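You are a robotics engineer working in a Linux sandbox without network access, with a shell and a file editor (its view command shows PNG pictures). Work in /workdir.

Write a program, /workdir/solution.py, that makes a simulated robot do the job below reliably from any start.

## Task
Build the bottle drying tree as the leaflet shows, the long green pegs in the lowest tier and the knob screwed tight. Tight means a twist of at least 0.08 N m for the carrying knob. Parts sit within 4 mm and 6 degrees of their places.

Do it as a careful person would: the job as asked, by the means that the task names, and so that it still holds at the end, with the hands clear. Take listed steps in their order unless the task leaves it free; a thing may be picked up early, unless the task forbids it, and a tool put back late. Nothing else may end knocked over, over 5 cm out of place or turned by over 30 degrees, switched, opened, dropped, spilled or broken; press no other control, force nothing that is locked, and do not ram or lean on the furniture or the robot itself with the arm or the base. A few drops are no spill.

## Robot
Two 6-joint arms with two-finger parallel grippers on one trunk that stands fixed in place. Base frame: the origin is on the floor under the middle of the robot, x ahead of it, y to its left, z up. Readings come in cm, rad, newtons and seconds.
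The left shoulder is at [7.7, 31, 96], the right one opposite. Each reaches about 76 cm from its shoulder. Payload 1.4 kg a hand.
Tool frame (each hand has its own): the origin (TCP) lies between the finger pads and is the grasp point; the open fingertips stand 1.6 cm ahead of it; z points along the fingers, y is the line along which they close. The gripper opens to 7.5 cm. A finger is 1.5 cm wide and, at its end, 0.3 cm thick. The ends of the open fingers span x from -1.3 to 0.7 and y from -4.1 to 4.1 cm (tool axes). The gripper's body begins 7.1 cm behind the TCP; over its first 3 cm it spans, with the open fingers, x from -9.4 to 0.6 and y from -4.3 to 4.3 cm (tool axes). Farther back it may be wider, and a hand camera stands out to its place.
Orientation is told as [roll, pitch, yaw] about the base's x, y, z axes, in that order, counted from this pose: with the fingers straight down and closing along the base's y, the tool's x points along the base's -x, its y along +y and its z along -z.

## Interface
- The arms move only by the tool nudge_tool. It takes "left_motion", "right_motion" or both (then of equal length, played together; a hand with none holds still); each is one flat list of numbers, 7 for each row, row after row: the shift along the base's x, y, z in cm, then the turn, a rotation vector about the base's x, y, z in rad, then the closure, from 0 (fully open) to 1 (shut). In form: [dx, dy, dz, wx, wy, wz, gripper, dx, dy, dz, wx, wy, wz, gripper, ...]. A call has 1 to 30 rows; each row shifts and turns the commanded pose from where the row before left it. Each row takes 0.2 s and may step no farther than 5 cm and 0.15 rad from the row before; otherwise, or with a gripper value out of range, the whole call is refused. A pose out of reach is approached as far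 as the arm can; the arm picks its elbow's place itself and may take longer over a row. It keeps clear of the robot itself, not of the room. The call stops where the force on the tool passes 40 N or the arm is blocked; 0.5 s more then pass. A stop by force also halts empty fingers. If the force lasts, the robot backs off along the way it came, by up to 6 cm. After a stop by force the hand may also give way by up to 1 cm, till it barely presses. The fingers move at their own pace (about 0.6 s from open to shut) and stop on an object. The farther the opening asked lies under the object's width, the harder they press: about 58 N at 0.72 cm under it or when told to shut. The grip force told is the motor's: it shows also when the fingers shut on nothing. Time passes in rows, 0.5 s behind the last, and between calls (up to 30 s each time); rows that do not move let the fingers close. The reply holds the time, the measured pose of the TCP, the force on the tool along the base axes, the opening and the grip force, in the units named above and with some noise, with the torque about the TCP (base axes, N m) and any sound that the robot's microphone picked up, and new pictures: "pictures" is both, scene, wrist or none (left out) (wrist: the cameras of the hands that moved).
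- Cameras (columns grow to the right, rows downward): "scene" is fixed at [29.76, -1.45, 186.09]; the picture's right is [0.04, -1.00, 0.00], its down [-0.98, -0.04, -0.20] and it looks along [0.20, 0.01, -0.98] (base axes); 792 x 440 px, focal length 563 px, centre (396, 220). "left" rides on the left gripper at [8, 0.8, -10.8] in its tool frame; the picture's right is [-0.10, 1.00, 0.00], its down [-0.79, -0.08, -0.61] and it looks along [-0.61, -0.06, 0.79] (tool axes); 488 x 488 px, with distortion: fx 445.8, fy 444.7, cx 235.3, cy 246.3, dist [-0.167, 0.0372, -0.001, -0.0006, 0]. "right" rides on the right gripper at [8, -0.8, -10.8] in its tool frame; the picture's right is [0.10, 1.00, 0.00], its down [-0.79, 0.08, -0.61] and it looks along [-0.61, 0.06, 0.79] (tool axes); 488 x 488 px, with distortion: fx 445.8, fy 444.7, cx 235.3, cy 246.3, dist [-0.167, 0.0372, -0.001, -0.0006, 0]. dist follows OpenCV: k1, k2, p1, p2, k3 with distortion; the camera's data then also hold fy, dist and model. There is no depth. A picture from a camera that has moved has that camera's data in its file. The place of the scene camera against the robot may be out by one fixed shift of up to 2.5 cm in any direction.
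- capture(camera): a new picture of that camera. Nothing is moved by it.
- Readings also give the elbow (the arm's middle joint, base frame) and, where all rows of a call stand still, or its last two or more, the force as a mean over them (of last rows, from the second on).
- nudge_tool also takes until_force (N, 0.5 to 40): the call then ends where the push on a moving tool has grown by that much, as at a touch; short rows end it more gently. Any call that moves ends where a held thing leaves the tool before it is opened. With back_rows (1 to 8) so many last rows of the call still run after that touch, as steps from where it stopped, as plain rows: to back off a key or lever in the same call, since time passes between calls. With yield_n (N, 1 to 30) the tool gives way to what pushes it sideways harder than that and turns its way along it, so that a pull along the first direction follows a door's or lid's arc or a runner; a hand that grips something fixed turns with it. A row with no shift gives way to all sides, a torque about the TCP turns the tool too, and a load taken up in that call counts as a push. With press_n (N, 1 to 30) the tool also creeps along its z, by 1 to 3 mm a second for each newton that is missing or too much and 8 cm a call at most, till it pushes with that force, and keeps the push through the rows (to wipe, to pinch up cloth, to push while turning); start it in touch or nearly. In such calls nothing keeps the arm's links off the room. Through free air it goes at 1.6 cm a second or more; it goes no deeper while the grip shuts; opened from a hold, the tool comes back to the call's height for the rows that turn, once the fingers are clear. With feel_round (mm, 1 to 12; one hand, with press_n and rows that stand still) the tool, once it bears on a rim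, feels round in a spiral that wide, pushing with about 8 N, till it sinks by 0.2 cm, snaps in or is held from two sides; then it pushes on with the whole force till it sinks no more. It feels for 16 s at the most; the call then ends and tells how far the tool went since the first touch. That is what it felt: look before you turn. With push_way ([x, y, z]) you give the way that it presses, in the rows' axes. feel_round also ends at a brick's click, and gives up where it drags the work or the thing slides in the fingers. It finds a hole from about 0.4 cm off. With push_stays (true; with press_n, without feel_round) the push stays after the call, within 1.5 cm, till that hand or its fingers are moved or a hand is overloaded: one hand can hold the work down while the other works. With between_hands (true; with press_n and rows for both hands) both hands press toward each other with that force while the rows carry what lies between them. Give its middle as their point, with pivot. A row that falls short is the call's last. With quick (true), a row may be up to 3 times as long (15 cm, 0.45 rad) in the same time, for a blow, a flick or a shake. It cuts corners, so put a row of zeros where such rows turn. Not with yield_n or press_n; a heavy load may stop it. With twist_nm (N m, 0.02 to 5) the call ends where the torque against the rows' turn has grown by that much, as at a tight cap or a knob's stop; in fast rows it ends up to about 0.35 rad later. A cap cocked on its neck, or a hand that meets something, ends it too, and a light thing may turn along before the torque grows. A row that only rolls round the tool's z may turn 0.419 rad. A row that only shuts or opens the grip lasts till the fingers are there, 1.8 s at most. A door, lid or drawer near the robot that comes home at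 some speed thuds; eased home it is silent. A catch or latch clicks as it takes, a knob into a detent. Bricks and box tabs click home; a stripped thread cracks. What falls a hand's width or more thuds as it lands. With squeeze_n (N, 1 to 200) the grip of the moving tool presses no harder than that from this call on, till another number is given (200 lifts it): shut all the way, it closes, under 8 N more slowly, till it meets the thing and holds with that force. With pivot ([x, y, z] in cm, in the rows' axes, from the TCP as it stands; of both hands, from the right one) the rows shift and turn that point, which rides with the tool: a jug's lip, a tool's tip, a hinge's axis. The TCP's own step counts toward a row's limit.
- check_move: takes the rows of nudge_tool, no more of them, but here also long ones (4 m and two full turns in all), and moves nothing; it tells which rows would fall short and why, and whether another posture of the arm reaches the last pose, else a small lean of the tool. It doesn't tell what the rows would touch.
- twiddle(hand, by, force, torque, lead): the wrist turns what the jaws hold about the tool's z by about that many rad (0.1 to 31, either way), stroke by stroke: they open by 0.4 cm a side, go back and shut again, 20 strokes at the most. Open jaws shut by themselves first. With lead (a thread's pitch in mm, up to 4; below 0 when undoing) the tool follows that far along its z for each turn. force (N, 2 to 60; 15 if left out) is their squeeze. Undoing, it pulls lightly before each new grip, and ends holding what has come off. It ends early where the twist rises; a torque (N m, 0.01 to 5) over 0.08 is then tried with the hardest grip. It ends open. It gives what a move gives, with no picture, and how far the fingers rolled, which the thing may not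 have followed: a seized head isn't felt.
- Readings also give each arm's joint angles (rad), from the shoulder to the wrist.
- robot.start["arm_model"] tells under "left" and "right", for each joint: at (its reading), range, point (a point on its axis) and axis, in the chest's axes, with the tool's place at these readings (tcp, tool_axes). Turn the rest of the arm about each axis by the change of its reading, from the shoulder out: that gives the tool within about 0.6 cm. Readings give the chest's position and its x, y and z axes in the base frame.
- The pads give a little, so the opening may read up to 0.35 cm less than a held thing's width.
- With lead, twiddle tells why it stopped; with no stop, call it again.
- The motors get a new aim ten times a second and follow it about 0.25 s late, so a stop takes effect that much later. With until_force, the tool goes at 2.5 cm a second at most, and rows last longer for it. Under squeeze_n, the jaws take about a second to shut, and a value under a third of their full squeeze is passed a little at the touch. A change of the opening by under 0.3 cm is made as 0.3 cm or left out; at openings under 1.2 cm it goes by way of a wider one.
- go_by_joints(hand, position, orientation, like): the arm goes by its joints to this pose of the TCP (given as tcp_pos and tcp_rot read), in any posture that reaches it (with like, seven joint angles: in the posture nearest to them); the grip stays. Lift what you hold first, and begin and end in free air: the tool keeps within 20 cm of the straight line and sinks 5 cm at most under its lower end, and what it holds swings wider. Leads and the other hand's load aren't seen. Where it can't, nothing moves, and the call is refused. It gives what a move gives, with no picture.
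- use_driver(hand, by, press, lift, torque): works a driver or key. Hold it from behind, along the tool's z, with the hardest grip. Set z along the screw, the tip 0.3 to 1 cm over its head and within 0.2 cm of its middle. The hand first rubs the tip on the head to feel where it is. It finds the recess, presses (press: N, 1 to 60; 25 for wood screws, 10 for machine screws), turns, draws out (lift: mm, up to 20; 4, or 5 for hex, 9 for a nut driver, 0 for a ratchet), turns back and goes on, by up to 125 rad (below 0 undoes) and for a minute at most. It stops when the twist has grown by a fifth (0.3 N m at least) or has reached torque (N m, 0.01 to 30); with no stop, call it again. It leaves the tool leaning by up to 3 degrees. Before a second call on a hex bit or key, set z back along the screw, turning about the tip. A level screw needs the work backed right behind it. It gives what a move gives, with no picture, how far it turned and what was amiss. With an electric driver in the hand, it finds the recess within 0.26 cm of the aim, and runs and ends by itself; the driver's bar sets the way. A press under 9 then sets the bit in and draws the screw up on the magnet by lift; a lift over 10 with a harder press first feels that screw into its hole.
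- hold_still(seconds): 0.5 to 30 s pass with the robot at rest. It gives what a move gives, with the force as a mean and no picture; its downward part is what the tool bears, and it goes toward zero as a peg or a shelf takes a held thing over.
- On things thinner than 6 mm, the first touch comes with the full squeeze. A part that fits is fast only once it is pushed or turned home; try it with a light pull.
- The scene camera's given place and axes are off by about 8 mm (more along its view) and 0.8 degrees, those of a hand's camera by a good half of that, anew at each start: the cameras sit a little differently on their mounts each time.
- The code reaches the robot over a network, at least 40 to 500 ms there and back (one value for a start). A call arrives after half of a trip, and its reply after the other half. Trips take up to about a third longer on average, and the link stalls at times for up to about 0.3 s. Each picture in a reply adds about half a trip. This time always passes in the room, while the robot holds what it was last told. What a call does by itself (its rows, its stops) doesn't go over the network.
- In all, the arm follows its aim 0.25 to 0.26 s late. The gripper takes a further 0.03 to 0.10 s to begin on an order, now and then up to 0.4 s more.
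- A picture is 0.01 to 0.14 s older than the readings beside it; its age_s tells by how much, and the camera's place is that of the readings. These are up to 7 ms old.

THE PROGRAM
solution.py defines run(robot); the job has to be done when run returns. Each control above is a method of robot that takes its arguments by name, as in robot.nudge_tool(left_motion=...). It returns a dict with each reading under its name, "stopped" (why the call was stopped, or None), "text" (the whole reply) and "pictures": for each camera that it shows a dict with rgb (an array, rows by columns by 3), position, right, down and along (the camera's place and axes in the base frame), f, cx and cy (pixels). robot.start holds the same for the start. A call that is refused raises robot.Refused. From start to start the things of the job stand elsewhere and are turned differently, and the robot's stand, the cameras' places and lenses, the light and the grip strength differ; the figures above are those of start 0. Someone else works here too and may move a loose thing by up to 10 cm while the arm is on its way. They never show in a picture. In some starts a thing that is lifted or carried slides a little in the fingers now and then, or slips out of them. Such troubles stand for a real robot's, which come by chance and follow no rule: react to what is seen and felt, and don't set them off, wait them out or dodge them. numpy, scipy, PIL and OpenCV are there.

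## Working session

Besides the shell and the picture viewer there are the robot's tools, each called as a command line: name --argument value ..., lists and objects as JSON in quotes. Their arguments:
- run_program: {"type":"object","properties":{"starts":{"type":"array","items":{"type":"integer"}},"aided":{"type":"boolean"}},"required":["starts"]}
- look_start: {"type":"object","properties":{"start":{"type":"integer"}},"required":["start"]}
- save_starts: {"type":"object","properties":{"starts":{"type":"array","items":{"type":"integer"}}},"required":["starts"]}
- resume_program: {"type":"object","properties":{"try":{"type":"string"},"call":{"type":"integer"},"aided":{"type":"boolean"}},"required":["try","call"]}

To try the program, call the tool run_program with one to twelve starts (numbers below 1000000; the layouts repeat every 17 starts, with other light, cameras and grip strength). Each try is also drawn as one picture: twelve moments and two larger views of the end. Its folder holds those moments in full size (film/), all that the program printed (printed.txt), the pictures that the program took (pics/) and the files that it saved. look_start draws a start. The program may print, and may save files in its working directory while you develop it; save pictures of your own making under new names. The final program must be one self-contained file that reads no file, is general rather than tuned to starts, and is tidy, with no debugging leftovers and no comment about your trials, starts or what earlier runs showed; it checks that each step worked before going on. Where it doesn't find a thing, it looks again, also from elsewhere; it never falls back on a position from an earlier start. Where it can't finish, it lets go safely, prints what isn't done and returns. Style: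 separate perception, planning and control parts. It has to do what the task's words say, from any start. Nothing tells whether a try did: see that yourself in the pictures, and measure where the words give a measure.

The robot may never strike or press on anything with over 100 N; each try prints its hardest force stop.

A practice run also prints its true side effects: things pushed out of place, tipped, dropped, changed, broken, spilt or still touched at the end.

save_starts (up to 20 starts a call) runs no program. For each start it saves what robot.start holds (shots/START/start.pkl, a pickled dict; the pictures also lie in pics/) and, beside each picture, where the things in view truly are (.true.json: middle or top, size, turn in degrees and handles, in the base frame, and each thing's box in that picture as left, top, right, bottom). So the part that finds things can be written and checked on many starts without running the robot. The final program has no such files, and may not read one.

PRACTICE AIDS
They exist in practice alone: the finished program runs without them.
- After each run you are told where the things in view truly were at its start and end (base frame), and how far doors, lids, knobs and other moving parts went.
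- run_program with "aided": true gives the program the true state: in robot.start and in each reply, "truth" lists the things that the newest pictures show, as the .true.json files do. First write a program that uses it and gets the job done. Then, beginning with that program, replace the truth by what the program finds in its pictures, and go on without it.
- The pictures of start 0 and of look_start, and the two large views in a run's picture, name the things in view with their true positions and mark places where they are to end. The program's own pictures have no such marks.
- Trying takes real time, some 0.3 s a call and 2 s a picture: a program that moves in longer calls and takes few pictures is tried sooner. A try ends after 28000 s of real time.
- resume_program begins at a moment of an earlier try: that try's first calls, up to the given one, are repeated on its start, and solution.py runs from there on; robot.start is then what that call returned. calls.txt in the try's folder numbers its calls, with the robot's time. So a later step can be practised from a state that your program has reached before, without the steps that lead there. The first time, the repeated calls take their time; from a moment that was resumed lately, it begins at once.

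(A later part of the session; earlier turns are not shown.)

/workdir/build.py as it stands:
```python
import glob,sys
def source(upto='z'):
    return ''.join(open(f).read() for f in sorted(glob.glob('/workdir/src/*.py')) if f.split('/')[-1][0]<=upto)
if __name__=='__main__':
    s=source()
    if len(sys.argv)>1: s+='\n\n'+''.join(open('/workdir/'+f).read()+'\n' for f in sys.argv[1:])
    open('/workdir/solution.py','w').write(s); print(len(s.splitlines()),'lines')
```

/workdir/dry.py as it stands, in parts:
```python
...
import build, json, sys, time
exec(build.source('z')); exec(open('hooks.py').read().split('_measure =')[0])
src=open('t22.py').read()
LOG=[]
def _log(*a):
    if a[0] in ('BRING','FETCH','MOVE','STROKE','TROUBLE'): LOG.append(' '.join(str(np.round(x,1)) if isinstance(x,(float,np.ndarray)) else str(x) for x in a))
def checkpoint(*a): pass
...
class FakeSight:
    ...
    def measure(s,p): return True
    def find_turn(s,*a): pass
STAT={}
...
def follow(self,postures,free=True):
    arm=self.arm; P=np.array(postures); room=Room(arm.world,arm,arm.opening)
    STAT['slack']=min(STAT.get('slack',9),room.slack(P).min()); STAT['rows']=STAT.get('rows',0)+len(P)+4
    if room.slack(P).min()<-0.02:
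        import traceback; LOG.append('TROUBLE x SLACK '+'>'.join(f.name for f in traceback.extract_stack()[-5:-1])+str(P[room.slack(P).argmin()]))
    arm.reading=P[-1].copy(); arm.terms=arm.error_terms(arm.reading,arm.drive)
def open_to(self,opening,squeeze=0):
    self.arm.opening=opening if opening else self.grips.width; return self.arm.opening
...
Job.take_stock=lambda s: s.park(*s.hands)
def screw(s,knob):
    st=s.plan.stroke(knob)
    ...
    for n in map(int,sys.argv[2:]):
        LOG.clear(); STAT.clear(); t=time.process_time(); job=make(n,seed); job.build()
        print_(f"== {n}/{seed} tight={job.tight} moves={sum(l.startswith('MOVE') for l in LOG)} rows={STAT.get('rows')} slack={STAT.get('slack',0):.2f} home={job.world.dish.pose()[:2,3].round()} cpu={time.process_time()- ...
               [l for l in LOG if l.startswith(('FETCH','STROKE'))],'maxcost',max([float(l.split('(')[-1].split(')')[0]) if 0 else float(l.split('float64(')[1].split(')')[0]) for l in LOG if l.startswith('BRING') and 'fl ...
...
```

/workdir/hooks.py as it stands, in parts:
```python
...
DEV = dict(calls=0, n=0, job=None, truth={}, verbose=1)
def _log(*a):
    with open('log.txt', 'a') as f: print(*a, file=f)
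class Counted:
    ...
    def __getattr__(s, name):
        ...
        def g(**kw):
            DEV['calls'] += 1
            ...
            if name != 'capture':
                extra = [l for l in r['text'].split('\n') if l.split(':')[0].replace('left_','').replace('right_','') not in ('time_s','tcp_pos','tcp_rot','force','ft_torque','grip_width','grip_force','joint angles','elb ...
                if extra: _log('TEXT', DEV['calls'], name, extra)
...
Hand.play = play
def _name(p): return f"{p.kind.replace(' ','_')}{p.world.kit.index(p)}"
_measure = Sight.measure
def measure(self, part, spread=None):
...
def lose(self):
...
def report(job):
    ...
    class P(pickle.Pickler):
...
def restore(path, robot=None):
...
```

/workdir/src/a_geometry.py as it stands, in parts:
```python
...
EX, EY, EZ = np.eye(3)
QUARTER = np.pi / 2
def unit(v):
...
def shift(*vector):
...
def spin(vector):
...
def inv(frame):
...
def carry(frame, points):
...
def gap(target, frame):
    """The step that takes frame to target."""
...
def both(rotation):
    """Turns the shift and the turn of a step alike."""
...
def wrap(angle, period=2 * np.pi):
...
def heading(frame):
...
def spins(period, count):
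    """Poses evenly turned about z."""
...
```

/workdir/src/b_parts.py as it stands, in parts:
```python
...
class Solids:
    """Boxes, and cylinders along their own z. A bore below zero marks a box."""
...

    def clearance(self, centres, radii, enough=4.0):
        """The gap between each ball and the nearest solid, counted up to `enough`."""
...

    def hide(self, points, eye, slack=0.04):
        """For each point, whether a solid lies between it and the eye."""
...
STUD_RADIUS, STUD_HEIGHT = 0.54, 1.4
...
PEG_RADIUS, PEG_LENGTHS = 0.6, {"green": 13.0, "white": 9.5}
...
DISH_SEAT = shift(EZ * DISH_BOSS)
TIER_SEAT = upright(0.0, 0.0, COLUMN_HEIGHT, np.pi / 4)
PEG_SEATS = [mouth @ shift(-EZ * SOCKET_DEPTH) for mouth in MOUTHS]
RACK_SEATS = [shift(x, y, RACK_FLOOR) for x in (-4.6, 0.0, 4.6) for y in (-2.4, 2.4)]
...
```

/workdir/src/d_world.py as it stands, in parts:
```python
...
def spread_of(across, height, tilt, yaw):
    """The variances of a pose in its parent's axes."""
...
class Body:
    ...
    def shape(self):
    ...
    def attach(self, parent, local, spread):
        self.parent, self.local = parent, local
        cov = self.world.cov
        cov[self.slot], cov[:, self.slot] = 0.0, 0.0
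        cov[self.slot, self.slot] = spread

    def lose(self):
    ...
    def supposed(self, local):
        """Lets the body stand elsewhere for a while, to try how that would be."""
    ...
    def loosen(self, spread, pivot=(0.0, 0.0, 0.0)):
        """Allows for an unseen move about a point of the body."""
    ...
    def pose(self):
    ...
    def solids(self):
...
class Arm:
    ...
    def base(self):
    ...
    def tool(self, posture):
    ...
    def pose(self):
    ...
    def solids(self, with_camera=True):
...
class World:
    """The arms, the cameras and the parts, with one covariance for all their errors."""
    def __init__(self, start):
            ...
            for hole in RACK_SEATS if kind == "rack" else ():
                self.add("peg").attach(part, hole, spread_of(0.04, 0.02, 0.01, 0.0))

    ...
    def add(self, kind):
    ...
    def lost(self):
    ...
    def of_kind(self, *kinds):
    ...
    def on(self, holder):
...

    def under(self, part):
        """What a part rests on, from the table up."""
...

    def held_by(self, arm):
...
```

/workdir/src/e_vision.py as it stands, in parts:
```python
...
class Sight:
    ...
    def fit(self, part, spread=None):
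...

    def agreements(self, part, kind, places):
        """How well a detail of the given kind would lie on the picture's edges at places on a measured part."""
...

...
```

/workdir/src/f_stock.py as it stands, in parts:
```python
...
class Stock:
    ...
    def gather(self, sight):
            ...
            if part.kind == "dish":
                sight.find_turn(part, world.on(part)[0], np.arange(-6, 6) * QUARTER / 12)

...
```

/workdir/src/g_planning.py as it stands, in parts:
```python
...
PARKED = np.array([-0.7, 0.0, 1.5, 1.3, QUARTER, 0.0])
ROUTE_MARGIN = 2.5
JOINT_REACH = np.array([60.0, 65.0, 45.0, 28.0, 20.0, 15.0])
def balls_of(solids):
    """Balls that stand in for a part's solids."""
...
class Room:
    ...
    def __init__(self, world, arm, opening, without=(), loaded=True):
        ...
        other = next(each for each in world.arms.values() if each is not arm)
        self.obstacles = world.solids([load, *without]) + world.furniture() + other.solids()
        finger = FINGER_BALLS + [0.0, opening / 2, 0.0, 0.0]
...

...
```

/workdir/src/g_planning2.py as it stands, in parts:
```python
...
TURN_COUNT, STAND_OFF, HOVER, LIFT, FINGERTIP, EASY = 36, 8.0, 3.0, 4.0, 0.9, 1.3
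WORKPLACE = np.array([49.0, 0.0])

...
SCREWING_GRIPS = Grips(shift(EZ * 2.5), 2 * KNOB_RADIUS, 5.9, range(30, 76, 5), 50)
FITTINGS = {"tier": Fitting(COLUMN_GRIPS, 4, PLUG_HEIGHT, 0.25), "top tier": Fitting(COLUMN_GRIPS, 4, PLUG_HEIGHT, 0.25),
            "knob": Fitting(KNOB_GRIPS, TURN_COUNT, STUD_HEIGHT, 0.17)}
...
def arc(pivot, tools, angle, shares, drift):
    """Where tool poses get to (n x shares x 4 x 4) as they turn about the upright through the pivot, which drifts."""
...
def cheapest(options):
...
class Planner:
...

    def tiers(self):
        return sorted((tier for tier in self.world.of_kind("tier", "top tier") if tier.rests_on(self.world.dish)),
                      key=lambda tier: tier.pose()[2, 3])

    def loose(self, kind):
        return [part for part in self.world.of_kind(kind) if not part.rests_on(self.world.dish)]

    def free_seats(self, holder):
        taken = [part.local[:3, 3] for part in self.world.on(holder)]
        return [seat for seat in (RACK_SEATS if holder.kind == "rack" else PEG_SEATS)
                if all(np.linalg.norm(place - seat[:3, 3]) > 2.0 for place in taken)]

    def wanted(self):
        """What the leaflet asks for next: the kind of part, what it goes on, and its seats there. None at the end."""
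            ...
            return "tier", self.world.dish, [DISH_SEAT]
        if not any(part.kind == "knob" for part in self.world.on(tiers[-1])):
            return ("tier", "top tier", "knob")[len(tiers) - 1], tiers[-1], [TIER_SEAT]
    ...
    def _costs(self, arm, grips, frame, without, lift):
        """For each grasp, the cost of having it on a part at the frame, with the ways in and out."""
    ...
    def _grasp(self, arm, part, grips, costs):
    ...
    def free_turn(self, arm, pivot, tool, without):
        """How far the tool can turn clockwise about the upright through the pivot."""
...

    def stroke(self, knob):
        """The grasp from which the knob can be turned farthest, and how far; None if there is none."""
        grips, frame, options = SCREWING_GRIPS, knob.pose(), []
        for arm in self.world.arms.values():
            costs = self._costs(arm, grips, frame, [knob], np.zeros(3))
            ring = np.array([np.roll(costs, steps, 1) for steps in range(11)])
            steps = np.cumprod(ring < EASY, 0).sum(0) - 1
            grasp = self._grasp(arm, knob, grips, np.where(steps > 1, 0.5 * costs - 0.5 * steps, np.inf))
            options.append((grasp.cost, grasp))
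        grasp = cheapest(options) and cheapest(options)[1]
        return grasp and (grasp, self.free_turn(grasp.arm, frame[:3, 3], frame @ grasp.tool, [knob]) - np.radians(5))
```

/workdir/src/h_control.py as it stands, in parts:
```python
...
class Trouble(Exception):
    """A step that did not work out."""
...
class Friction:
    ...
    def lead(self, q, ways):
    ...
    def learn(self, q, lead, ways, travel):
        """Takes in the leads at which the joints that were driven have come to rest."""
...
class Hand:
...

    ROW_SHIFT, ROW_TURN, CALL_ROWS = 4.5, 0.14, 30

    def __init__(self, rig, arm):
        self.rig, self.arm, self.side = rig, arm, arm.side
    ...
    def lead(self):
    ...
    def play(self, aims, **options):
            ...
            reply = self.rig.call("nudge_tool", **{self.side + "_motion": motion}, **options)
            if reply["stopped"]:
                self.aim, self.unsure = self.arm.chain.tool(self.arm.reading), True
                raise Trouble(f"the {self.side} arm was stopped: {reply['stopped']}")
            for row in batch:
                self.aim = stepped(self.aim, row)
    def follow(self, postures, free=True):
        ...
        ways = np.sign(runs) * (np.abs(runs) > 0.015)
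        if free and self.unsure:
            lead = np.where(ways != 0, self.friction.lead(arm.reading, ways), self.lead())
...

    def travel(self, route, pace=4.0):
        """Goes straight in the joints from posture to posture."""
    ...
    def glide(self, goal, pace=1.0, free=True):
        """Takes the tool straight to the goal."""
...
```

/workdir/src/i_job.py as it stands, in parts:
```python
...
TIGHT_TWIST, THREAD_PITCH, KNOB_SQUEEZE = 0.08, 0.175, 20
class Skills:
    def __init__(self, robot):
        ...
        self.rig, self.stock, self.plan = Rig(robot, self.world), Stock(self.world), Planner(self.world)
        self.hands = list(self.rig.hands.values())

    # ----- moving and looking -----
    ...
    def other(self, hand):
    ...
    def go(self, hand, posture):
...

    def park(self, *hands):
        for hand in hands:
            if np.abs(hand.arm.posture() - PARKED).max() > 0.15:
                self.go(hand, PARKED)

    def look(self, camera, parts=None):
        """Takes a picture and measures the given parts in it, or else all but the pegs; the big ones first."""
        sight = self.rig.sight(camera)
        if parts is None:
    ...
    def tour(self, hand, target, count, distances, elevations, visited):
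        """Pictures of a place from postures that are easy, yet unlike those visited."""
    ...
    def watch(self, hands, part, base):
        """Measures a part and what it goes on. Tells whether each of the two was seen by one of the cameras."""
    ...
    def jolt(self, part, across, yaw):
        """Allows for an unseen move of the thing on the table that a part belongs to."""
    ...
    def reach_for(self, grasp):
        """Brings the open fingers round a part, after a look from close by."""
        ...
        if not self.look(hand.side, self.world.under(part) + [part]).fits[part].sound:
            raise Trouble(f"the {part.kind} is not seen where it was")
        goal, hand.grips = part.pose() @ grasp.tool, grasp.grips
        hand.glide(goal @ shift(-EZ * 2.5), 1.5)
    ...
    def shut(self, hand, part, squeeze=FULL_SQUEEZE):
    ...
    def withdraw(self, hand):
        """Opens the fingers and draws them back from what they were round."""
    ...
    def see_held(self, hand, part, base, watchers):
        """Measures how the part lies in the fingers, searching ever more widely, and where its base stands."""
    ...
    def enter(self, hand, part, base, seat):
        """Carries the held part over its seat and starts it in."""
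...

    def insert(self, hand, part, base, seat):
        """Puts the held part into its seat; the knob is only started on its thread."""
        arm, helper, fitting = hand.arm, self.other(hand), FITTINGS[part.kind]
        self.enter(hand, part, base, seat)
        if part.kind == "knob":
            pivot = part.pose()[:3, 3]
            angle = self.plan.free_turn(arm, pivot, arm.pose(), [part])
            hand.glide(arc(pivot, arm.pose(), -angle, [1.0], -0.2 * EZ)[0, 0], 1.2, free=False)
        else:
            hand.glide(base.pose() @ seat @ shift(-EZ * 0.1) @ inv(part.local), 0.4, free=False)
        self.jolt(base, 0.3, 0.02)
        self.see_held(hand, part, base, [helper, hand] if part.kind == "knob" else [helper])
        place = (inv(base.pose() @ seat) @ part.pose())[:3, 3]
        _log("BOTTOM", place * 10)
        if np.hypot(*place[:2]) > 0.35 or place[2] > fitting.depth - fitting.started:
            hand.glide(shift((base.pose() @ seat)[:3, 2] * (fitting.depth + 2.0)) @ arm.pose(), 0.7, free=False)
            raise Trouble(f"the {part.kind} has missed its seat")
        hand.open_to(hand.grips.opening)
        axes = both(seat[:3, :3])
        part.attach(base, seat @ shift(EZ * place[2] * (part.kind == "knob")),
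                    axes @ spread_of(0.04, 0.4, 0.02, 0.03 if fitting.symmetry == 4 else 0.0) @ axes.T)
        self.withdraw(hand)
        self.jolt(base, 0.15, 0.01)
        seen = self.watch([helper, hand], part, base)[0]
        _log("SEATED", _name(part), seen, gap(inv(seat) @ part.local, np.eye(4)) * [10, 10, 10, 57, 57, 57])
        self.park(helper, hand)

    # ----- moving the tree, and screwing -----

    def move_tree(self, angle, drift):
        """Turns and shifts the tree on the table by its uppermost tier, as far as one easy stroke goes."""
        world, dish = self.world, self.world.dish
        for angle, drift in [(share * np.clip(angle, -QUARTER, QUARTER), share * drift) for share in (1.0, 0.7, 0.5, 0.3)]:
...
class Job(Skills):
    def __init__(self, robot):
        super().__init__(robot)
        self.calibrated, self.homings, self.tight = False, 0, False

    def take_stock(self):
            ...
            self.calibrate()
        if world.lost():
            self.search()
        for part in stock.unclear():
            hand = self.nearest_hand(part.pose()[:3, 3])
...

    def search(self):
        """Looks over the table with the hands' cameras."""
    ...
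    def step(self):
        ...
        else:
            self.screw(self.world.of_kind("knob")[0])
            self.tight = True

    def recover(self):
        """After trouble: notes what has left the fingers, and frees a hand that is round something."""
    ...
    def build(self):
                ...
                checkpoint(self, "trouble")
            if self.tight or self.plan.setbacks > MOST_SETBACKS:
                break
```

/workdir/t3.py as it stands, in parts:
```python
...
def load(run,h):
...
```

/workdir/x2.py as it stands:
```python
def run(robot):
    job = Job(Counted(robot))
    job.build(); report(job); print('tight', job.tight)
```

```bash
cd /workdir && rm -rf old/src2 && cp -r src old/src2 && python3 - <<'E'
import re
def sub(path, a, b, n=1):
    s=open(path).read(); assert s.count(a)>=1, (path,a); assert n!=1 or s.count(a)==1,(path,a,s.count(a)); open(path,'w').write(s.replace(a,b))
def between(path, a, b, new):
    s=open(path).read(); i=s.index(a); j=s.index(b,i) if b else len(s); open(path,'w').write(s[:i]+new+s[j:])

sub('src/b_parts.py','''    def clearance(self, centres''','''    def grown(self, margin):
        return Solids(self.frames, self.halves + margin, self.bores)

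    def clearance(self, centres''')

# world: seats
sub('src/d_world.py','''        self.parent, self.local = parent, local
        cov = self.world.cov
        cov[self.slot], cov[:, self.slot] = 0.0, 0.0
        cov[self.slot, self.slot] = spread
''','''        self.parent, self.local, self.seat = parent, local, None
        cov = self.world.cov
        cov[self.slot], cov[:, self.slot] = 0.0, 0.0
        cov[self.slot, self.slot] = spread

    def settle(self, parent, seat, spread, height=0.0):
        """Takes the body to sit in a seat of its parent, with variances given in the seat's axes."""
        axes = both(seat[:3, :3])
        self.attach(parent, seat @ shift(EZ * height), axes @ spread @ axes.T)
        self.seat = seat

    def misfit(self):
        """How far the body lies from its seat: shift and turn, in the seat's axes."""
        return gap(inv(self.seat) @ self.local, np.eye(4))
''')
sub('src/d_world.py','self.add("peg").attach(part, hole,','self.add("peg").settle(part, hole,')
sub('src/d_world.py','''    def under(self, part):''','''    def seated_on(self, holder):
        return [part for part in self.on(holder) if part.seat is not None]

    def tree(self, holder=None):
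        """The dish and what is seated on it, each part after its holder."""
        holder = holder or self.dish
        return [holder] + [each for part in self.seated_on(holder) for each in self.tree(part)]

    def under(self, part):''')

between('src/e_vision.py','    def find_turn(','    def agreements(','''    def find_turn(self, angles):
        """Of some turns of the tree about its upright, takes the one at which its lowest tier and pegs fit best."""
        dish = self.world.dish
        parts = [part for part in self.world.tree() if dish in (part.parent, part.parent.parent) and part.kind != "top tier"]

        def merit(angle):
            with dish.supposed(dish.local @ spin(EZ * angle)):
                fits = [self.fit(part) for part in parts]
            return np.average([0.0] + [fit.quality * fit.tint - 0.01 * fit.surprise for fit in fits],
                              weights=[0.1] + [fit.share for fit in fits])

        dish.loosen(spread_of(0.0, 0.0, 0.0, 0.05))
        angle = 0.0 if merit(0.0) > 0.6 else max(angles, key=merit)
        dish.local = dish.local @ spin(EZ * angle)
        for part in parts:
            self.measure(part)

''')
sub('src/e_vision.py','''[part for part in self.world.tree() if dish in (part.parent, part.parent.parent) and part.kind != "top tier"]''','''[part for part in self.world.tree() if part.kind == "green" or part.parent is dish]''')
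sub('src/f_stock.py','sight.find_turn(part, world.on(part)[0], np.arange(-6, 6) * QUARTER / 12)','sight.find_turn(np.arange(-7, 8) * QUARTER / 15)')

sub('src/g_planning.py','ROUTE_MARGIN = 2.5','LADEN = np.array([-0.4, 0.3, 1.2, 1.3, QUARTER, 0.0])\nROUTE_MARGIN, ARMS_APART = 2.5, 3.0')
sub('src/g_planning.py','+ other.solids()','+ other.solids().grown(ARMS_APART)')

between('src/g_planning2.py','    def tiers(','    def wanted(','''    def tiers(self):
        return [part for part in self.world.tree() if "tier" in part.kind]

    def loose(self, kind):
        return [part for part in self.world.of_kind(kind) if part not in self.world.tree()]

    def free_seats(self, holder):
        taken = [part.seat[:3, 3] for part in self.world.seated_on(holder)]
        return [seat for seat in (RACK_SEATS if holder.kind == "rack" else PEG_SEATS)
                if all(np.linalg.norm(place - seat[:3, 3]) > 1.0 for place in taken)]

''')
sub('src/g_planning2.py','for part in self.world.on(tiers[-1])','for part in self.world.seated_on(tiers[-1])')
between('src/g_planning2.py','    def stroke(',None,'''    def stroke(self, knob):
        """The grasp that has the knob in view and turns it well, however the pegs stand, and how far; or None."""
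        world, grips, frame, options = self.world, SCREWING_GRIPS, knob.pose(), []
        marks, blockers = carry(frame, knob.shape.points[::7] + 0.2 * EZ), world.solids([knob])
        for arm in world.arms.values():
            costs = np.zeros(grips.tools.shape[:2])
            for angle in np.arange(4) * QUARTER / 4:
                with world.dish.supposed(world.dish.local @ spin(EZ * angle)):
                    costs = np.maximum(costs, self._costs(arm, grips, frame, [knob], np.zeros(3)))
            ring = np.array([np.roll(costs, steps, 1) for steps in range(int(LONGEST_STROKE * TURN_COUNT / (2 * np.pi)) + 2)])
            ring = np.where(np.cumprod(ring < 1.5 * EASY, 0), ring, 4.0)
            costs = np.where(ring[3] < 4.0, ring.mean(0), np.inf)
            fine = np.isfinite(costs)
            costs[fine] += [3.0 * blockers.hide(marks, eye).mean() for eye in (frame @ grips.tools[fine] @ arm.camera.local)[:, :3, 3]]
            options.append(self._grasp(arm, knob, grips, costs))
        grasp = cheapest(options)
        return grasp and (grasp, min(self.free_turn(grasp.arm, frame[:3, 3], frame @ grasp.tool, [knob]) - 0.05, LONGEST_STROKE))
''')
sub('src/g_planning2.py','WORKPLACE = np.array([49.0, 0.0])','WORKPLACE, LONGEST_STROKE = np.array([49.0, 0.0]), np.radians(75)')

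# control
sub('src/h_control.py','''            if reply["stopped"]:
                self.aim, self.unsure = self.arm.chain.tool(self.arm.reading), True
                raise Trouble(f"the {self.side} arm was stopped: {reply['stopped']}")
''','''            if reply["stopped"] or "out of reach" in reply["text"]:
                self.aim, self.unsure = self.arm.chain.tool(self.arm.reading), not reply["stopped"]
                raise Trouble(f"the {self.side} arm didn't get there: {reply['stopped'] or 'out of reach'}")
''')
between('src/h_control.py','        if free and self.unsure:','    def travel(','''        usual = np.where(ways != 0, self.friction.lead(arm.reading, ways), self.lead())
        _lead(self, ways, usual, free)
        if free and (self.unsure or np.linalg.norm(gap(self.aim, arm.chain.tool(arm.reading + usual)) / self.ASTRAY) > 1):
            self.aim, self.unsure = arm.chain.tool(arm.reading + usual), not ways.all()
        elif free:
            self.friction.learn(arm.reading, self.lead(), ways, np.linalg.norm(arm.reading - start))

''')
sub('src/h_control.py','''    ROW_SHIFT, ROW_TURN, CALL_ROWS = 4.5, 0.14, 30
''','''    ROW_SHIFT, ROW_TURN, CALL_ROWS = 4.5, 0.14, 30
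    ASTRAY = np.repeat([2.0, 0.07], 3)
''')

J='src/i_job.py'
between(J,'    def park(','    def look(','''    def park(self, *hands):
        """Takes hands out of the way; one that holds something stays over the table."""
        for hand in hands:
            posture = LADEN if self.world.held_by(hand.arm) else PARKED
            if np.abs(hand.arm.posture() - posture).max() > 0.15:
                self.go(hand, posture)

''')
sub(J,'''            raise Trouble(f"the {part.kind} is not seen where it was")
        goal,''','''            self.doubted.add(part)
            raise Trouble(f"the {part.kind} is not seen where it was")
        goal,''')
sub(J,'''        self.hands = list(self.rig.hands.values())
''','''        self.hands, self.doubted = list(self.rig.hands.values()), set()
''')
between(J,'    def insert(','    # ----- moving the tree','''    def insert(self, hand, part, base, seat):
        """Puts the held part into its seat; the knob is only started on its thread."""
        arm, helper, fitting, is_knob = hand.arm, self.other(hand), FITTINGS[part.kind], part.kind == "knob"
        self.enter(hand, part, base, seat)
        for beyond in (0.2, 0.5):
            if is_knob:
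                pivot = part.pose()[:3, 3]
                angle = self.plan.free_turn(arm, pivot, arm.pose(), [part])
                hand.glide(arc(pivot, arm.pose(), -angle, [1.0], -beyond * EZ)[0, 0], 1.2, free=False)
            else:
                hand.glide(base.pose() @ seat @ shift(-EZ * beyond) @ inv(part.local), 0.4, free=False)
            self.jolt(base, 0.3, 0.02)
            self.see_held(hand, part, base, [helper, hand] if is_knob else [helper])
            place = inv(base.pose() @ seat) @ part.pose()
            height, aside = place[2, 3], np.hypot(*carry(place, EZ * fitting.depth)[:2])
            _log("BOTTOM", place[:3, 3] * 10, aside * 10)
            if is_knob or height < 0.25:
                break
        if aside > 0.8 or height > fitting.depth - fitting.started:
            hand.glide(shift((base.pose() @ seat)[:3, 2] * (fitting.depth + 2.0)) @ arm.pose(), 0.7, free=False)
            raise Trouble(f"the {part.kind} has missed its seat")
        hand.open_to(hand.grips.opening)
        part.settle(base, seat, spread_of(0.04, 0.15, 0.02, 0.03 if fitting.symmetry == 4 else 0.0), height * is_knob)
        self.doubted.add(part)
        self.withdraw(hand)
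        self.jolt(base, 0.15, 0.01)
        if self.watch([helper, hand], part, base)[0]:
            self.doubted.remove(part)
        _log("SEATED", _name(part), part not in self.doubted, part.misfit() * [10, 10, 10, 57, 57, 57])
        self.park(helper, hand)

''')
between(J,'    def screw(','# ====','''    def follow_tree(self, hand, knob, turned):
        """Measures the tree after a stroke. Tells how far it has turned along, and whether the knob is in view."""
        world, before = self.world, heading(self.world.dish.pose())
        for tier in self.plan.tiers():
            tier.settle(tier.parent, tier.seat, spread_of(0.03, 0.03, 0.008, 0.02))
        self.jolt(knob, 0.3, 0.0)
        knob.loosen(spread_of(0.02, 0.05, 0.005, 0.0))
        self.look("scene", [world.dish]).find_turn(-np.arange(0.0, turned + 0.1, 0.1))
        seen = self.look(hand.side, [knob.parent, knob]).fits[knob].sound
        return wrap(before - heading(world.dish.pose())), seen

    def screw(self, knob):
        """Turns the knob down stroke by stroke, till it twists far harder than it has to or takes the tree along."""
        stroke = self.plan.stroke(knob)
        if stroke is None:
            raise Trouble("the knob can't be reached for turning")
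        grasp, sweep = stroke
        _log("STROKE", grasp.arm.side, np.degrees(sweep), np.degrees(np.arccos(-grasp.tool[2, 2])), grasp.cost)
        first = pose(knob.pose()[:3, :3]) @ grasp.tool
        hand, idle, signs, blind = self.reach_for(grasp), [], 0, 0

        def tool_at(angle, sink=0.0):
            return shift(knob.pose()[:3, 3] - sink * EZ) @ spin(-EZ * angle) @ first

        for _ in range(int(2.0 * STUD_HEIGHT / THREAD_PITCH * 2 * np.pi / sweep)):
            high = knob.misfit()[2] > THREAD_PITCH
            self.shut(hand, knob, KNOB_SQUEEZE)
            hand.glide(tool_at(sweep, 0.2), 1.5, free=False)
            twist = hand.twist() - np.median(idle or [0.05])
            idle += [hand.twist()] * high
            hand.open_to(grasp.grips.opening)
            hand.glide(tool_at(0.0), 1.8)
            followed, seen = self.follow_tree(hand, knob, sweep)
            signs = signs + 1 if twist > 2 * TIGHT_TWIST or followed > 0.3 * sweep else 0
            blind = 0 if seen else blind + 1
            miss = gap(tool_at(0.0), hand.arm.pose())[:3]
            _log("SCREW", round(knob.misfit()[2] * 10, 2), "twist", round(twist, 2), "followed", round(np.degrees(followed), 1), signs, seen, miss * 10)
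            if signs == 2 or blind == 3:
                break
            if np.linalg.norm(miss) > 0.3:
                hand.glide(tool_at(0.0))
        self.withdraw(hand)
        self.park(hand)
        if signs < 2:
            raise Trouble("the knob hasn't come tight")


''')
sub(J,'idle += [hand.twist()] * high','idle += [hand.twist()] if high else []')
sub(J,'''        if world.lost():
            self.search()
''','''        self.inspect()
        if world.lost():
            self.search()
''')
sub(J,'''    def search(self):''','''    def inspect(self):
        """Looks from several sides at the parts that are in doubt, and gives up those that are not there."""
        unseen, misses = [part for part in self.world.parts if part in self.doubted], collections.Counter()
        for hand in self.hands:
            target = unseen and np.mean([carry(part.pose(), 3 * EZ) for part in unseen], 0).tolist()
            for sight in self.tour(hand, np.array(target), 3, (30.0, 36.0, 42.0), (20, 35, 50), []) if unseen else ():
                for part in [part for part in unseen if part not in sight.fits]:
                    sight.measure(part)
                misses.update(part for part in unseen if sight.misses(part))
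                unseen = [part for part in unseen if not sight.fits[part].sound]
                if not unseen:
                    break
            self.park(hand)
        _log("INSPECTED", len(self.doubted), [(_name(part), misses[part]) for part in unseen])
        self.doubted.clear()
        for part in unseen:
            if misses[part] > 1:
                part.lose()

    def search(self):''')
between(J,'        else:\n            self.screw(','    def recover(','''        elif not self.tight:
            self.screw(self.world.of_kind("knob")[0])
            self.tight, self.doubted = True, set(self.world.tree())
            for part in self.world.tree()[1:]:
                part.settle(part.parent, part.seat, spread_of(0.05, 0.15, 0.015, 0.02 * ("tier" in part.kind)))
        else:
            self.done = True
            for part in self.world.tree()[1:]:
                _log("FINAL", _name(part), part.misfit() * [10, 10, 10, 57, 57, 57])

''')
sub(J,'self.calibrated, self.homings, self.tight = False, 0, False','self.calibrated, self.homings, self.tight, self.done = False, 0, False, False')
sub(J,'if self.tight or self.plan.setbacks','if self.done or self.plan.setbacks')

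sub('hooks.py','def _name(p):','''def _lead(hand, ways, usual, free):
    g = gap(hand.aim, hand.arm.chain.tool(hand.arm.reading + usual))
    with open('leads.txt', 'a') as f: print(json.dumps([DEV['calls'], hand.side, bool(free), hand.arm.reading.tolist(), hand.lead().tolist(), ways.tolist(), usual.tolist(), g.tolist(), bool(hand.arm.world.held_by(hand.arm))]), file=f)
    if free and np.linalg.norm(g / hand.ASTRAY) > 1: _log('ASTRAY', DEV['calls'], hand.side, g)
def _name(p):''')
sub('hooks.py',"""'elbow','chest position','chest axes')]""","""'elbow','chest position','chest axes','mean force') and 'joints allow' not in l]""")
sub('dry.py','job.build()','job.inspect=lambda: None; job.build()')
E
cat > t24.py <<'E'
import build,pickle
exec(build.source('z'))
w=World(pickle.load(open('shots/0/start.pkl','rb')))
for q in (PARKED,LADEN): print([a.chain.tool(q)[:3,3].round(1) for a in w.arms.values()], np.degrees(q[1:4].sum()-np.pi))
E
python3 t24.py; export OMP_NUM_THREADS=1; (python3 dry.py 0 0 1 2 3 4 5 6 7 8 > dry/a.log 2>&1 & python3 dry.py 0 9 10 11 12 13 14 15 16 > dry/b.log 2>&1; wait); cat dry/a.log dry/b.log | cut -c1-220
```

```text
[array([ 28.9,  49.3, 106. ]), array([ 28.9, -49.3, 106. ])] -19.571817363369505
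[array([ 40.7,  44.7, 104.8]), array([ 40.7, -44.7, 104.8])] -19.571817363369505
== 0/0 tight=True moves=5 rows=4445 slack=0.18 home=[52. -5.] cpu=7 ['FETCH top_tier17 right 2.9 1.9', 'STROKE 75.0'] maxcost 1.31 []
== 1/0 tight=True moves=6 rows=4507 slack=0.06 home=[49.  0.] cpu=7 ['STROKE 75.0'] maxcost 1.48 []
== 2/0 tight=True moves=5 rows=4355 slack=0.19 home=[51.  0.] cpu=7 ['STROKE 75.0'] maxcost 1.15 []
== 3/0 tight=True moves=5 rows=4377 slack=0.16 home=[49.  0.] cpu=6 ['STROKE 75.0'] maxcost 1.44 []
== 4/0 tight=True moves=5 rows=4407 slack=0.10 home=[49.  0.] cpu=6 ['STROKE 75.0'] maxcost 1.88 []
== 5/0 tight=True moves=6 rows=4467 slack=0.04 home=[52. -6.] cpu=6 ['STROKE 75.0'] maxcost 0.73 []
== 6/0 tight=True moves=5 rows=4377 slack=0.06 home=[51. -1.] cpu=6 ['STROKE 75.0'] maxcost 2.7 []
== 7/0 tight=True moves=5 rows=4517 slack=0.07 home=[49.  0.] cpu=7 ['FETCH top_tier17 right 2.8 1.9', 'STROKE 75.0'] maxcost 0.88 []
== 8/0 tight=True moves=5 rows=4372 slack=0.07 home=[50. -2.] cpu=5 ['STROKE 75.0'] maxcost 0.83 []
== 9/0 tight=True moves=5 rows=4330 slack=0.01 home=[49.  0.] cpu=6 ['STROKE 75.0'] maxcost 1.49 []
== 10/0 tight=True moves=6 rows=4526 slack=0.07 home=[51. -2.] cpu=6 ['STROKE 75.0'] maxcost 2.87 []
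== 11/0 tight=True moves=3 rows=4123 slack=0.19 home=[49.  0.] cpu=5 ['STROKE 75.0'] maxcost 1.11 []
== 12/0 tight=True moves=4 rows=4260 slack=0.19 home=[49.  0.] cpu=6 ['STROKE 75.0'] maxcost 0.77 []
== 13/0 tight=True moves=4 rows=4297 slack=0.19 home=[50.  3.] cpu=5 ['STROKE 75.0'] maxcost 1.12 []
== 14/0 tight=True moves=6 rows=4518 slack=0.17 home=[50.  2.] cpu=6 ['STROKE 75.0'] maxcost 1.07 []
== 15/0 tight=True moves=6 rows=4469 slack=0.07 home=[54.  4.] cpu=6 ['STROKE 75.0'] maxcost 1.58 []
== 16/0 tight=True moves=5 rows=4427 slack=0.10 home=[49.  0.] cpu=9 ['STROKE 75.0'] maxcost 1.12 []
```

```bash
cd /workdir && python3 - <<'E'
s=open('dry.py').read()
s=s.replace("    arm.reading=P[-1].copy();","""    room.obstacles=next(a for a in arm.world.arms.values() if a is not arm).solids(); hand=len(room.balls[5])
    links=arm.base()@np.array(arm.chain.links(P)); C=np.concatenate([room.balls[k][:,:3]@links[k,:,:3,:3].swapaxes(1,2)+links[k,:,None,:3,3] for k in room.balls],1)
    n=len(room.radii)-(len(balls_of(arm.world.held_by(arm).shape.solids)) if arm.world.held_by(arm) else 0)
    STAT['apart']=min(STAT.get('apart',9),room.obstacles.clearance(C[:,:n],room.radii[:n],9).min())
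    arm.reading=P[-1].copy();""")
s=s.replace("def open_to(self","""_wp=watching_post
def watching_post(world,arm,target,marks,other=None):
    q=_wp(world,arm,target,marks,other)
    if q is None: LOG.append('TROUBLE x NOPOST'); return q
    eye=(arm.tool(q)@arm.camera.local)[:3,3]; bl=sum((e.solids() for e in world.arms.values() if e is not arm),world.solids())
    STAT.setdefault('post',[]).append((np.linalg.norm(eye-target),bl.hide(marks+1.2*unit(eye-target),eye).mean(),abs(unit(eye-target)@unit(other-target))))
    return q
def open_to(self""")
s=s.replace("cpu={time","apart={STAT.get('apart',0):.1f} post={np.max(STAT.get('post',[[0]]),0)} cpu={time")
open('dry.py','w').write(s)
E
export OMP_NUM_THREADS=1; (python3 dry.py 1 0 1 2 3 4 5 6 7 8 > dry/a.log 2>&1 & python3 dry.py 1 9 10 11 12 13 14 15 16 > dry/b.log 2>&1; wait); cat dry/a.log dry/b.log | cut -c1-260
```

```text
== 0/1 tight=False moves=3 rows=2757 slack=0.19 home=[53. -4.] apart=5.9 post=[34.    0.4   0.31] cpu=4 [] maxcost 1.32 ['no top tier can be brought to the tree']
== 1/1 tight=True moves=5 rows=4444 slack=0.16 home=[49.  0.] apart=5.3 post=[34.    0.4   0.31] cpu=6 ['STROKE 75.0'] maxcost 1.17 []
== 2/1 tight=True moves=4 rows=4280 slack=0.17 home=[49.  0.] apart=4.8 post=[34.    0.4   0.35] cpu=6 ['STROKE 75.0'] maxcost 0.93 []
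== 3/1 tight=True moves=6 rows=4515 slack=0.03 home=[49.  0.] apart=5.1 post=[28.    0.4   0.25] cpu=6 ['STROKE 75.0'] maxcost 1.99 []
== 4/1 tight=True moves=5 rows=4423 slack=0.14 home=[49.  0.] apart=5.1 post=[28.    0.4   0.37] cpu=6 ['STROKE 75.0'] maxcost 1.67 []
== 5/1 tight=True moves=5 rows=4364 slack=0.12 home=[50. -4.] apart=5.1 post=[28.    0.4   0.26] cpu=6 ['STROKE 75.0'] maxcost 0.9 []
== 6/1 tight=True moves=4 rows=4262 slack=0.04 home=[53. -1.] apart=5.4 post=[34.    0.4   0.34] cpu=5 ['STROKE 75.0'] maxcost 1.01 []
== 7/1 tight=False moves=3 rows=2740 slack=0.19 home=[49.  0.] apart=5.5 post=[34.    0.4   0.42] cpu=4 [] maxcost 0.56 ['no top tier can be brought to the tree']
== 8/1 tight=True moves=5 rows=4424 slack=0.07 home=[51. -1.] apart=5.2 post=[34.    0.4   0.42] cpu=6 ['STROKE 75.0'] maxcost 1.38 []
== 9/1 tight=True moves=4 rows=4309 slack=0.12 home=[50.  1.] apart=6.0 post=[34.    0.4   0.31] cpu=8 ['STROKE 75.0'] maxcost 1.08 []
== 10/1 tight=False moves=6 rows=4265 slack=0.19 home=[52. -2.] apart=4.8 post=[28.   0.4  0.3] cpu=5 [] maxcost 0.68 ['no knob can be brought to the tree']
== 11/1 tight=True moves=4 rows=4238 slack=0.00 home=[49.  0.] apart=4.9 post=[34.    0.4   0.33] cpu=5 ['STROKE 75.0'] maxcost 1.41 []
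== 12/1 tight=True moves=5 rows=4379 slack=0.14 home=[49.  0.] apart=5.2 post=[34.    0.4   0.35] cpu=6 ['STROKE 75.0'] maxcost 0.79 []
== 13/1 tight=True moves=5 rows=4348 slack=0.19 home=[50.  1.] apart=5.2 post=[28.    0.4   0.33] cpu=6 ['STROKE 75.0'] maxcost 1.52 []
== 14/1 tight=True moves=6 rows=4523 slack=0.16 home=[50.  0.] apart=4.8 post=[28.    0.4   0.27] cpu=6 ['STROKE 75.0'] maxcost 1.69 []
== 15/1 tight=True moves=6 rows=4446 slack=0.13 home=[54.  5.] apart=5.4 post=[28.    0.4   0.31] cpu=6 ['STROKE 75.0'] maxcost 2.13 []
== 16/1 tight=True moves=4 rows=4274 slack=0.18 home=[49.  0.] apart=4.2 post=[34.    0.4   0.35] cpu=6 ['STROKE 75.0'] maxcost 1.35 []
```

```bash
cd /workdir && cat > x3.py <<'E'
def upgrade(job):
    job.doubted, job.done = set(), False
    for m in job.world.members:
        if isinstance(m, Body): m.seat = None
    for p in job.world.kit:
        if p.parent in job.world.kit:
            seats = RACK_SEATS if p.parent.kind == 'rack' else PEG_SEATS if p.kind in PEG_LENGTHS else [DISH_SEAT if p.parent.kind == 'dish' else TIER_SEAT]
            s = min(seats, key=lambda s: np.linalg.norm(s[:3, 3] - p.local[:3, 3]))
            p.seat = min(s @ spins(2 * np.pi, 36), key=lambda f: np.linalg.norm(gap(f, p.local)[3:]))
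def run(robot):
    job = restore('/workdir/runs/015_start21/ck/558.pkl', Counted(robot))
    job.rig.reply = robot.start; upgrade(job)
    job.build(); report(job); print('done', job.done)
E
sed -i "s/print('tight', job.tight)/print('done', job.done)/" x2.py; python3 build.py hooks.py x3.py
```

```text
2223 lines
```

resume_program --try "015_start21" --call 558 --aided true

```text
start 21: the program ran to its end; ended at 1850 s after 197 calls; force stops 0; side effects: none; picture: runs/017_start21/film.png
truly, at the start (base frame, cm): drip dish middle [44.1, 0.5, 76.7], turned -174.0 degrees; tree tier middle [56.7, 24.9, 78.7], turned 0.0 degrees; long bottle peg middle [46.2, -27.8, 81.3], turned -89.0 degrees; long bottle peg middle [46.1, -23.2, 81.3], turned -89.0 degrees; long bottle peg middle [43.3, 31.6, 81.3], turned -73.0 degrees; long bottle peg middle [44.6, 27.3, 81.3], turned -73.0 degrees; tree tier middle [61.4, 47.1, 78.7], turned 108.0 degrees; short bottle peg middle [41.4, -27.9, 79.5], turned -89.0 degrees; short bottle peg middle [41.3, -23.3, 79.5], turned -89.0 degrees; short bottle peg middle [41.2, -18.7, 79.5], turned -89.0 degrees; short bottle peg middle [46.0, -18.6, 79.5], turned -89.0 degrees; top tier middle [59.9, -31.9, 78.4], turned -172.0 degrees; short bottle peg middle [41.4, 21.4, 79.5], turned -73.0 degrees; short bottle peg middle [40.0, 25.8, 79.5], turned -73.0 degrees; short bottle peg middle [38.7, 30.2, 79.5], turned -73.0 degrees; short bottle peg middle [46.0, 22.9, 79.5], turned -73.0 degrees
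truly, at the end (base frame, cm): drip dish middle [49.2, 2.1, 76.7], turned 20.0 degrees; tree tier middle [49.2, 2.1, 89.7], turned -117.0 degrees; long bottle peg middle [42.5, -0.2, 84.1], turned 160.0 degrees; long bottle peg middle [47.0, 8.7, 84.1], turned 32.0 degrees; long bottle peg middle [55.8, 4.3, 84.1], turned 8.0 degrees; long bottle peg middle [51.4, -4.6, 84.1], turned 177.0 degrees; tree tier middle [49.2, 2.1, 82.2], turned -71.0 degrees; short bottle peg middle [43.6, 0.4, 97.8], turned 162.0 degrees; short bottle peg middle [47.5, 7.7, 97.8], turned 49.0 degrees; short bottle peg middle [54.8, 3.7, 97.8], turned 61.0 degrees; short bottle peg middle [44.0, 4.8, 90.3], turned 146.0 degrees; top tier middle [49.2, 2.1, 96.9], turned 17.0 degrees; short bottle peg middle [54.4, -0.6, 90.3], turned -142.0 degrees; short bottle peg middle [46.5, -3.1, 90.3], turned 131.0 degrees; short bottle peg middle [50.9, -3.5, 97.8], turned 62.0 degrees; short bottle peg middle [51.9, 7.3, 90.3], turned 128.0 degrees
done True
```

```bash
cd /workdir && R=runs/017_start21; grep -v ' ok  sh\|BAD sh0.[01]' $R/log.txt | cut -c1-130 | awk 'NR<8 || NR>26' | head -70; python3 -c "
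import cv2
im=cv2.imread('$R/film.png'); print(im.shape); h=im.shape[0]; cv2.imwrite('v/a.png',im[int(h*0.55):])"
```

```text
INSPECTED 0 []
STROKE right 75.0 50.0 0.16697382813262843
REACH knob18 [2.18 1.14 0.03]
SCREW 10.46 twist 0.0 followed -4.7 0 True [ 1.58 -2.53 -0.95]
SCREW 10.13 twist 0.01 followed -0.3 0 True [-0.56  0.53 -0.03]
SCREW 9.83 twist -0.04 followed 0.0 0 True [ 0.15 -0.8   0.79]
SCREW 9.41 twist 0.03 followed 0.0 0 True [-0.32  1.38 -1.18]
SCREW 2.08 twist 0.02 followed 0.0 0 True [-1.02  0.57  0.32]
SCREW 1.75 twist -0.01 followed 0.0 0 True [-1.3   0.05  0.03]
SCREW 1.25 twist 0.0 followed 0.0 0 True [ 1.64  1.12 -0.27]
SCREW 0.95 twist 0.01 followed -0.0 0 True [0.7  1.37 1.42]
SCREW 0.56 twist 0.02 followed 0.0 0 True [-0.53  0.56  1.15]
SCREW 0.55 twist 0.3 followed 38.4 1 True [-4.42  8.66  1.57]
SCREW 0.38 twist 0.27 followed 48.2 2 True [-5.92  7.55 -0.06]
== CHECKPOINT 749 step t=1829.8 cpu=26
INSPECTED 17 []
FINAL tier16 [-0.09  0.06  0.46  0.14  0.26  0.51]
FINAL green5 [ 0.05  0.17  0.35 -1.07  0.37  0.  ]
FINAL green7 [-0.    0.07  0.34 -0.19  1.28  0.  ]
FINAL green10 [ 0.04  0.06 -0.13 -0.55  0.25  0.  ]
FINAL green12 [ 0.02  0.06 -0.71 -0.77  0.42  0.  ]
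FINAL tier15 [-0.03  0.21  0.07 -0.21 -0.1  -0.78]
FINAL white3 [ 0.2  -0.1   0.2   0.61  1.39  0.  ]
FINAL white11 [ 0.03  0.02 -0.61 -1.48  0.42 -0.  ]
FINAL white13 [-0.02  0.04 -1.02 -0.29 -0.66  0.  ]
FINAL white14 [ 0.01 -0.01 -0.23  0.41  0.9   0.  ]
FINAL top_tier17 [-0.13  0.09  0.31 -0.06  0.19 -0.99]
FINAL white2 [ 0.07  0.02 -0.01 -0.27  0.75  0.  ]
FINAL white4 [ 0.15  0.1  -0.03 -0.56  0.77  0.  ]
FINAL white6 [ 0.1   0.05 -0.01 -0.21  0.45 -0.  ]
FINAL white9 [-0.04 -0.04 -0.71  0.15 -0.48 -0.  ]
FINAL knob18 [ 0.06  0.04  0.35 -0.32 -0.17 -0.  ]
== CHECKPOINT 755 step t=1850.3 cpu=27
left off [  1.09  -0.21  -8.82 -19.47  -7.88 -26.88] sd [7.8  3.61 6.78 2.8  1.36 5.71] 
   lash [-2.27 -0.61  0.28 -0.23 -1.41 -0.75] flex [0.93 0.91 3.41] base [-1.76  0.06 -0.22] cam [ 0.05 -0.22  0.07 -6.16  5.81  5
right off [-13.23  -2.11   2.69 121.2  -27.28  10.46] sd [7.78 3.13 6.31 3.11 1.43 5.98] 
   lash [-2.56 -1.36  0.34 -0.08 -0.21 -0.51] flex [1.01 0.01 3.  ] base [ 1.27 -0.28 -0.81] cam [-0.28 -0.03  0.55 -1.16 -3.5   0
dish0 [47.92  1.94 73.82] -162.3
rack1 [ 41.97 -23.42  73.83] -89.9
rack8 [41.07 26.42 73.83] -74.0
tier15 [47.92  1.93 84.87] -117.5
tier16 [47.94  1.94 77.36] -161.8
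top_tier17 [47.93  1.92 92.4 ] -163.5
knob18 [47.91  1.9  99.94] -78.5
table 73.83364797807558
(1000, 1280, 3)
```

View /workdir/v/a.png

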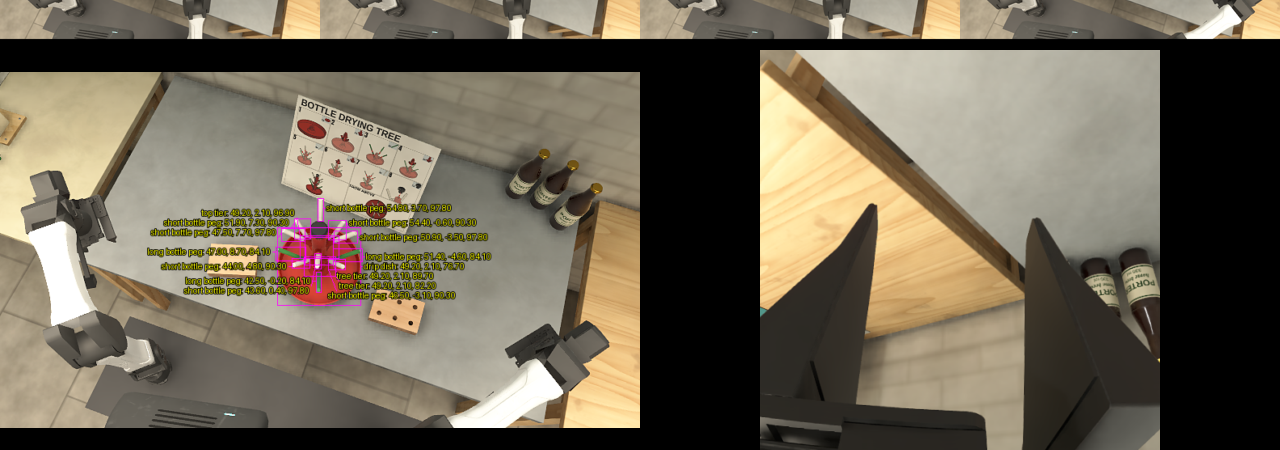

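```bash
cd /workdir && cat > ed.py <<'E'
def sub(path, a, b, n=1):
    s=open(path).read(); assert s.count(a)>=1, (path,a); assert n!=1 or s.count(a)==1,(path,a,s.count(a)); open(path,'w').write(s.replace(a,b))
def between(path, a, b, new):
    s=open(path).read(); i=s.index(a); j=s.index(b,i) if b else len(s); open(path,'w').write(s[:i]+new+s[j:])
J='src/i_job.py'
E
python3 - <<'E'
from ed import *
between(J,'    def follow_tree(','    def screw(','''    def follow_tree(self, turned):
        """Measures the tree after a stroke on its knob, and tells how far it has turned along."""
        dish, before = self.world.dish, heading(self.world.dish.pose())
        for tier in self.plan.tiers():
            tier.settle(tier.parent, tier.seat, spread_of(0.03, 0.03, 0.008, 0.02))
        self.jolt(dish, 0.4, 0.0)
        self.look("scene", [dish]).find_turn(-np.arange(0.0, turned + 0.1, 0.1))
        return wrap(before - heading(dish.pose()))

''')
between(J,'''            hand.glide(tool_at(0.0), 1.8)''','''        self.withdraw(hand)
        self.park(hand)
        if signs < 2''','''            followed = self.follow_tree(sweep)
            signs = signs + 1 if twist > 2 * TIGHT_TWIST or followed > 0.3 * sweep else 0
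            _log("SCREW", round(knob.misfit()[2] * 10, 2), "twist", round(twist, 2), "followed", round(np.degrees(followed), 1), signs, blind)
            if signs == 2 or blind == 3:
                break
            hand.glide(tool_at(0.0), 1.8)
            knob.loosen(spread_of(0.02, 0.05, 0.005, 0.0))
            blind = 0 if self.look(hand.side, [knob.parent, knob]).fits[knob].sound else blind + 1
            if np.linalg.norm(gap(tool_at(0.0), hand.arm.pose())[:3]) > 0.3:
                hand.glide(tool_at(0.0))
''')
sub(J,'''        _log("INSPECTED", len(self.doubted), [(_name(part), misses[part]) for part in unseen])''','''        _log(*["INSPECTED", len(self.doubted), [(_name(part), misses[part]) for part in unseen]] * bool(self.doubted))''')
sub('hooks.py',"    with open('log.txt', 'a') as f: print(*a, file=f)","    if not a: return\n    with open('log.txt', 'a') as f: print(*a, file=f)")
sub('dry.py',"    if a[0] in","    if a and a[0] in")
E
cat > summ.py <<'E'
import sys,glob,re,numpy as np
for R in sorted(glob.glob('runs/'+sys.argv[1]+'*')):
    L=open(R+'/log.txt').read().split('\n'); g=lambda t:[l for l in L if l.startswith(t)]
    E=g('ENTER'); S=g('SCREW')
    print('##',R,'seated',len(g('SEATED')),'unseen',sum('False' in l for l in g('SEATED')),'retries',sum(l.split()[2]!='0' for l in E),'strokes',len(S),'moves',len(g('MOVE')),g('== CHECK')[-1][3:] if g('== CHECK') else '')
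    for l in L:
        if l.startswith(('TROUBLE','TEXT','ASTRAY','LOSE','FETCH','STRAY')) or (l.startswith('INSPECTED') and '[]' not in l): print('   ',l[:170])
    for l in S[-2:]: print('   ',l[:100])
    F=[np.array(l.split('[')[1].strip(']').split(),float) for l in g('FINAL')]
    if F: print('    final',len(F),np.abs(F).max(0).round(1))
E
python3 build.py hooks.py x2.py
```

```text
2212 lines
```

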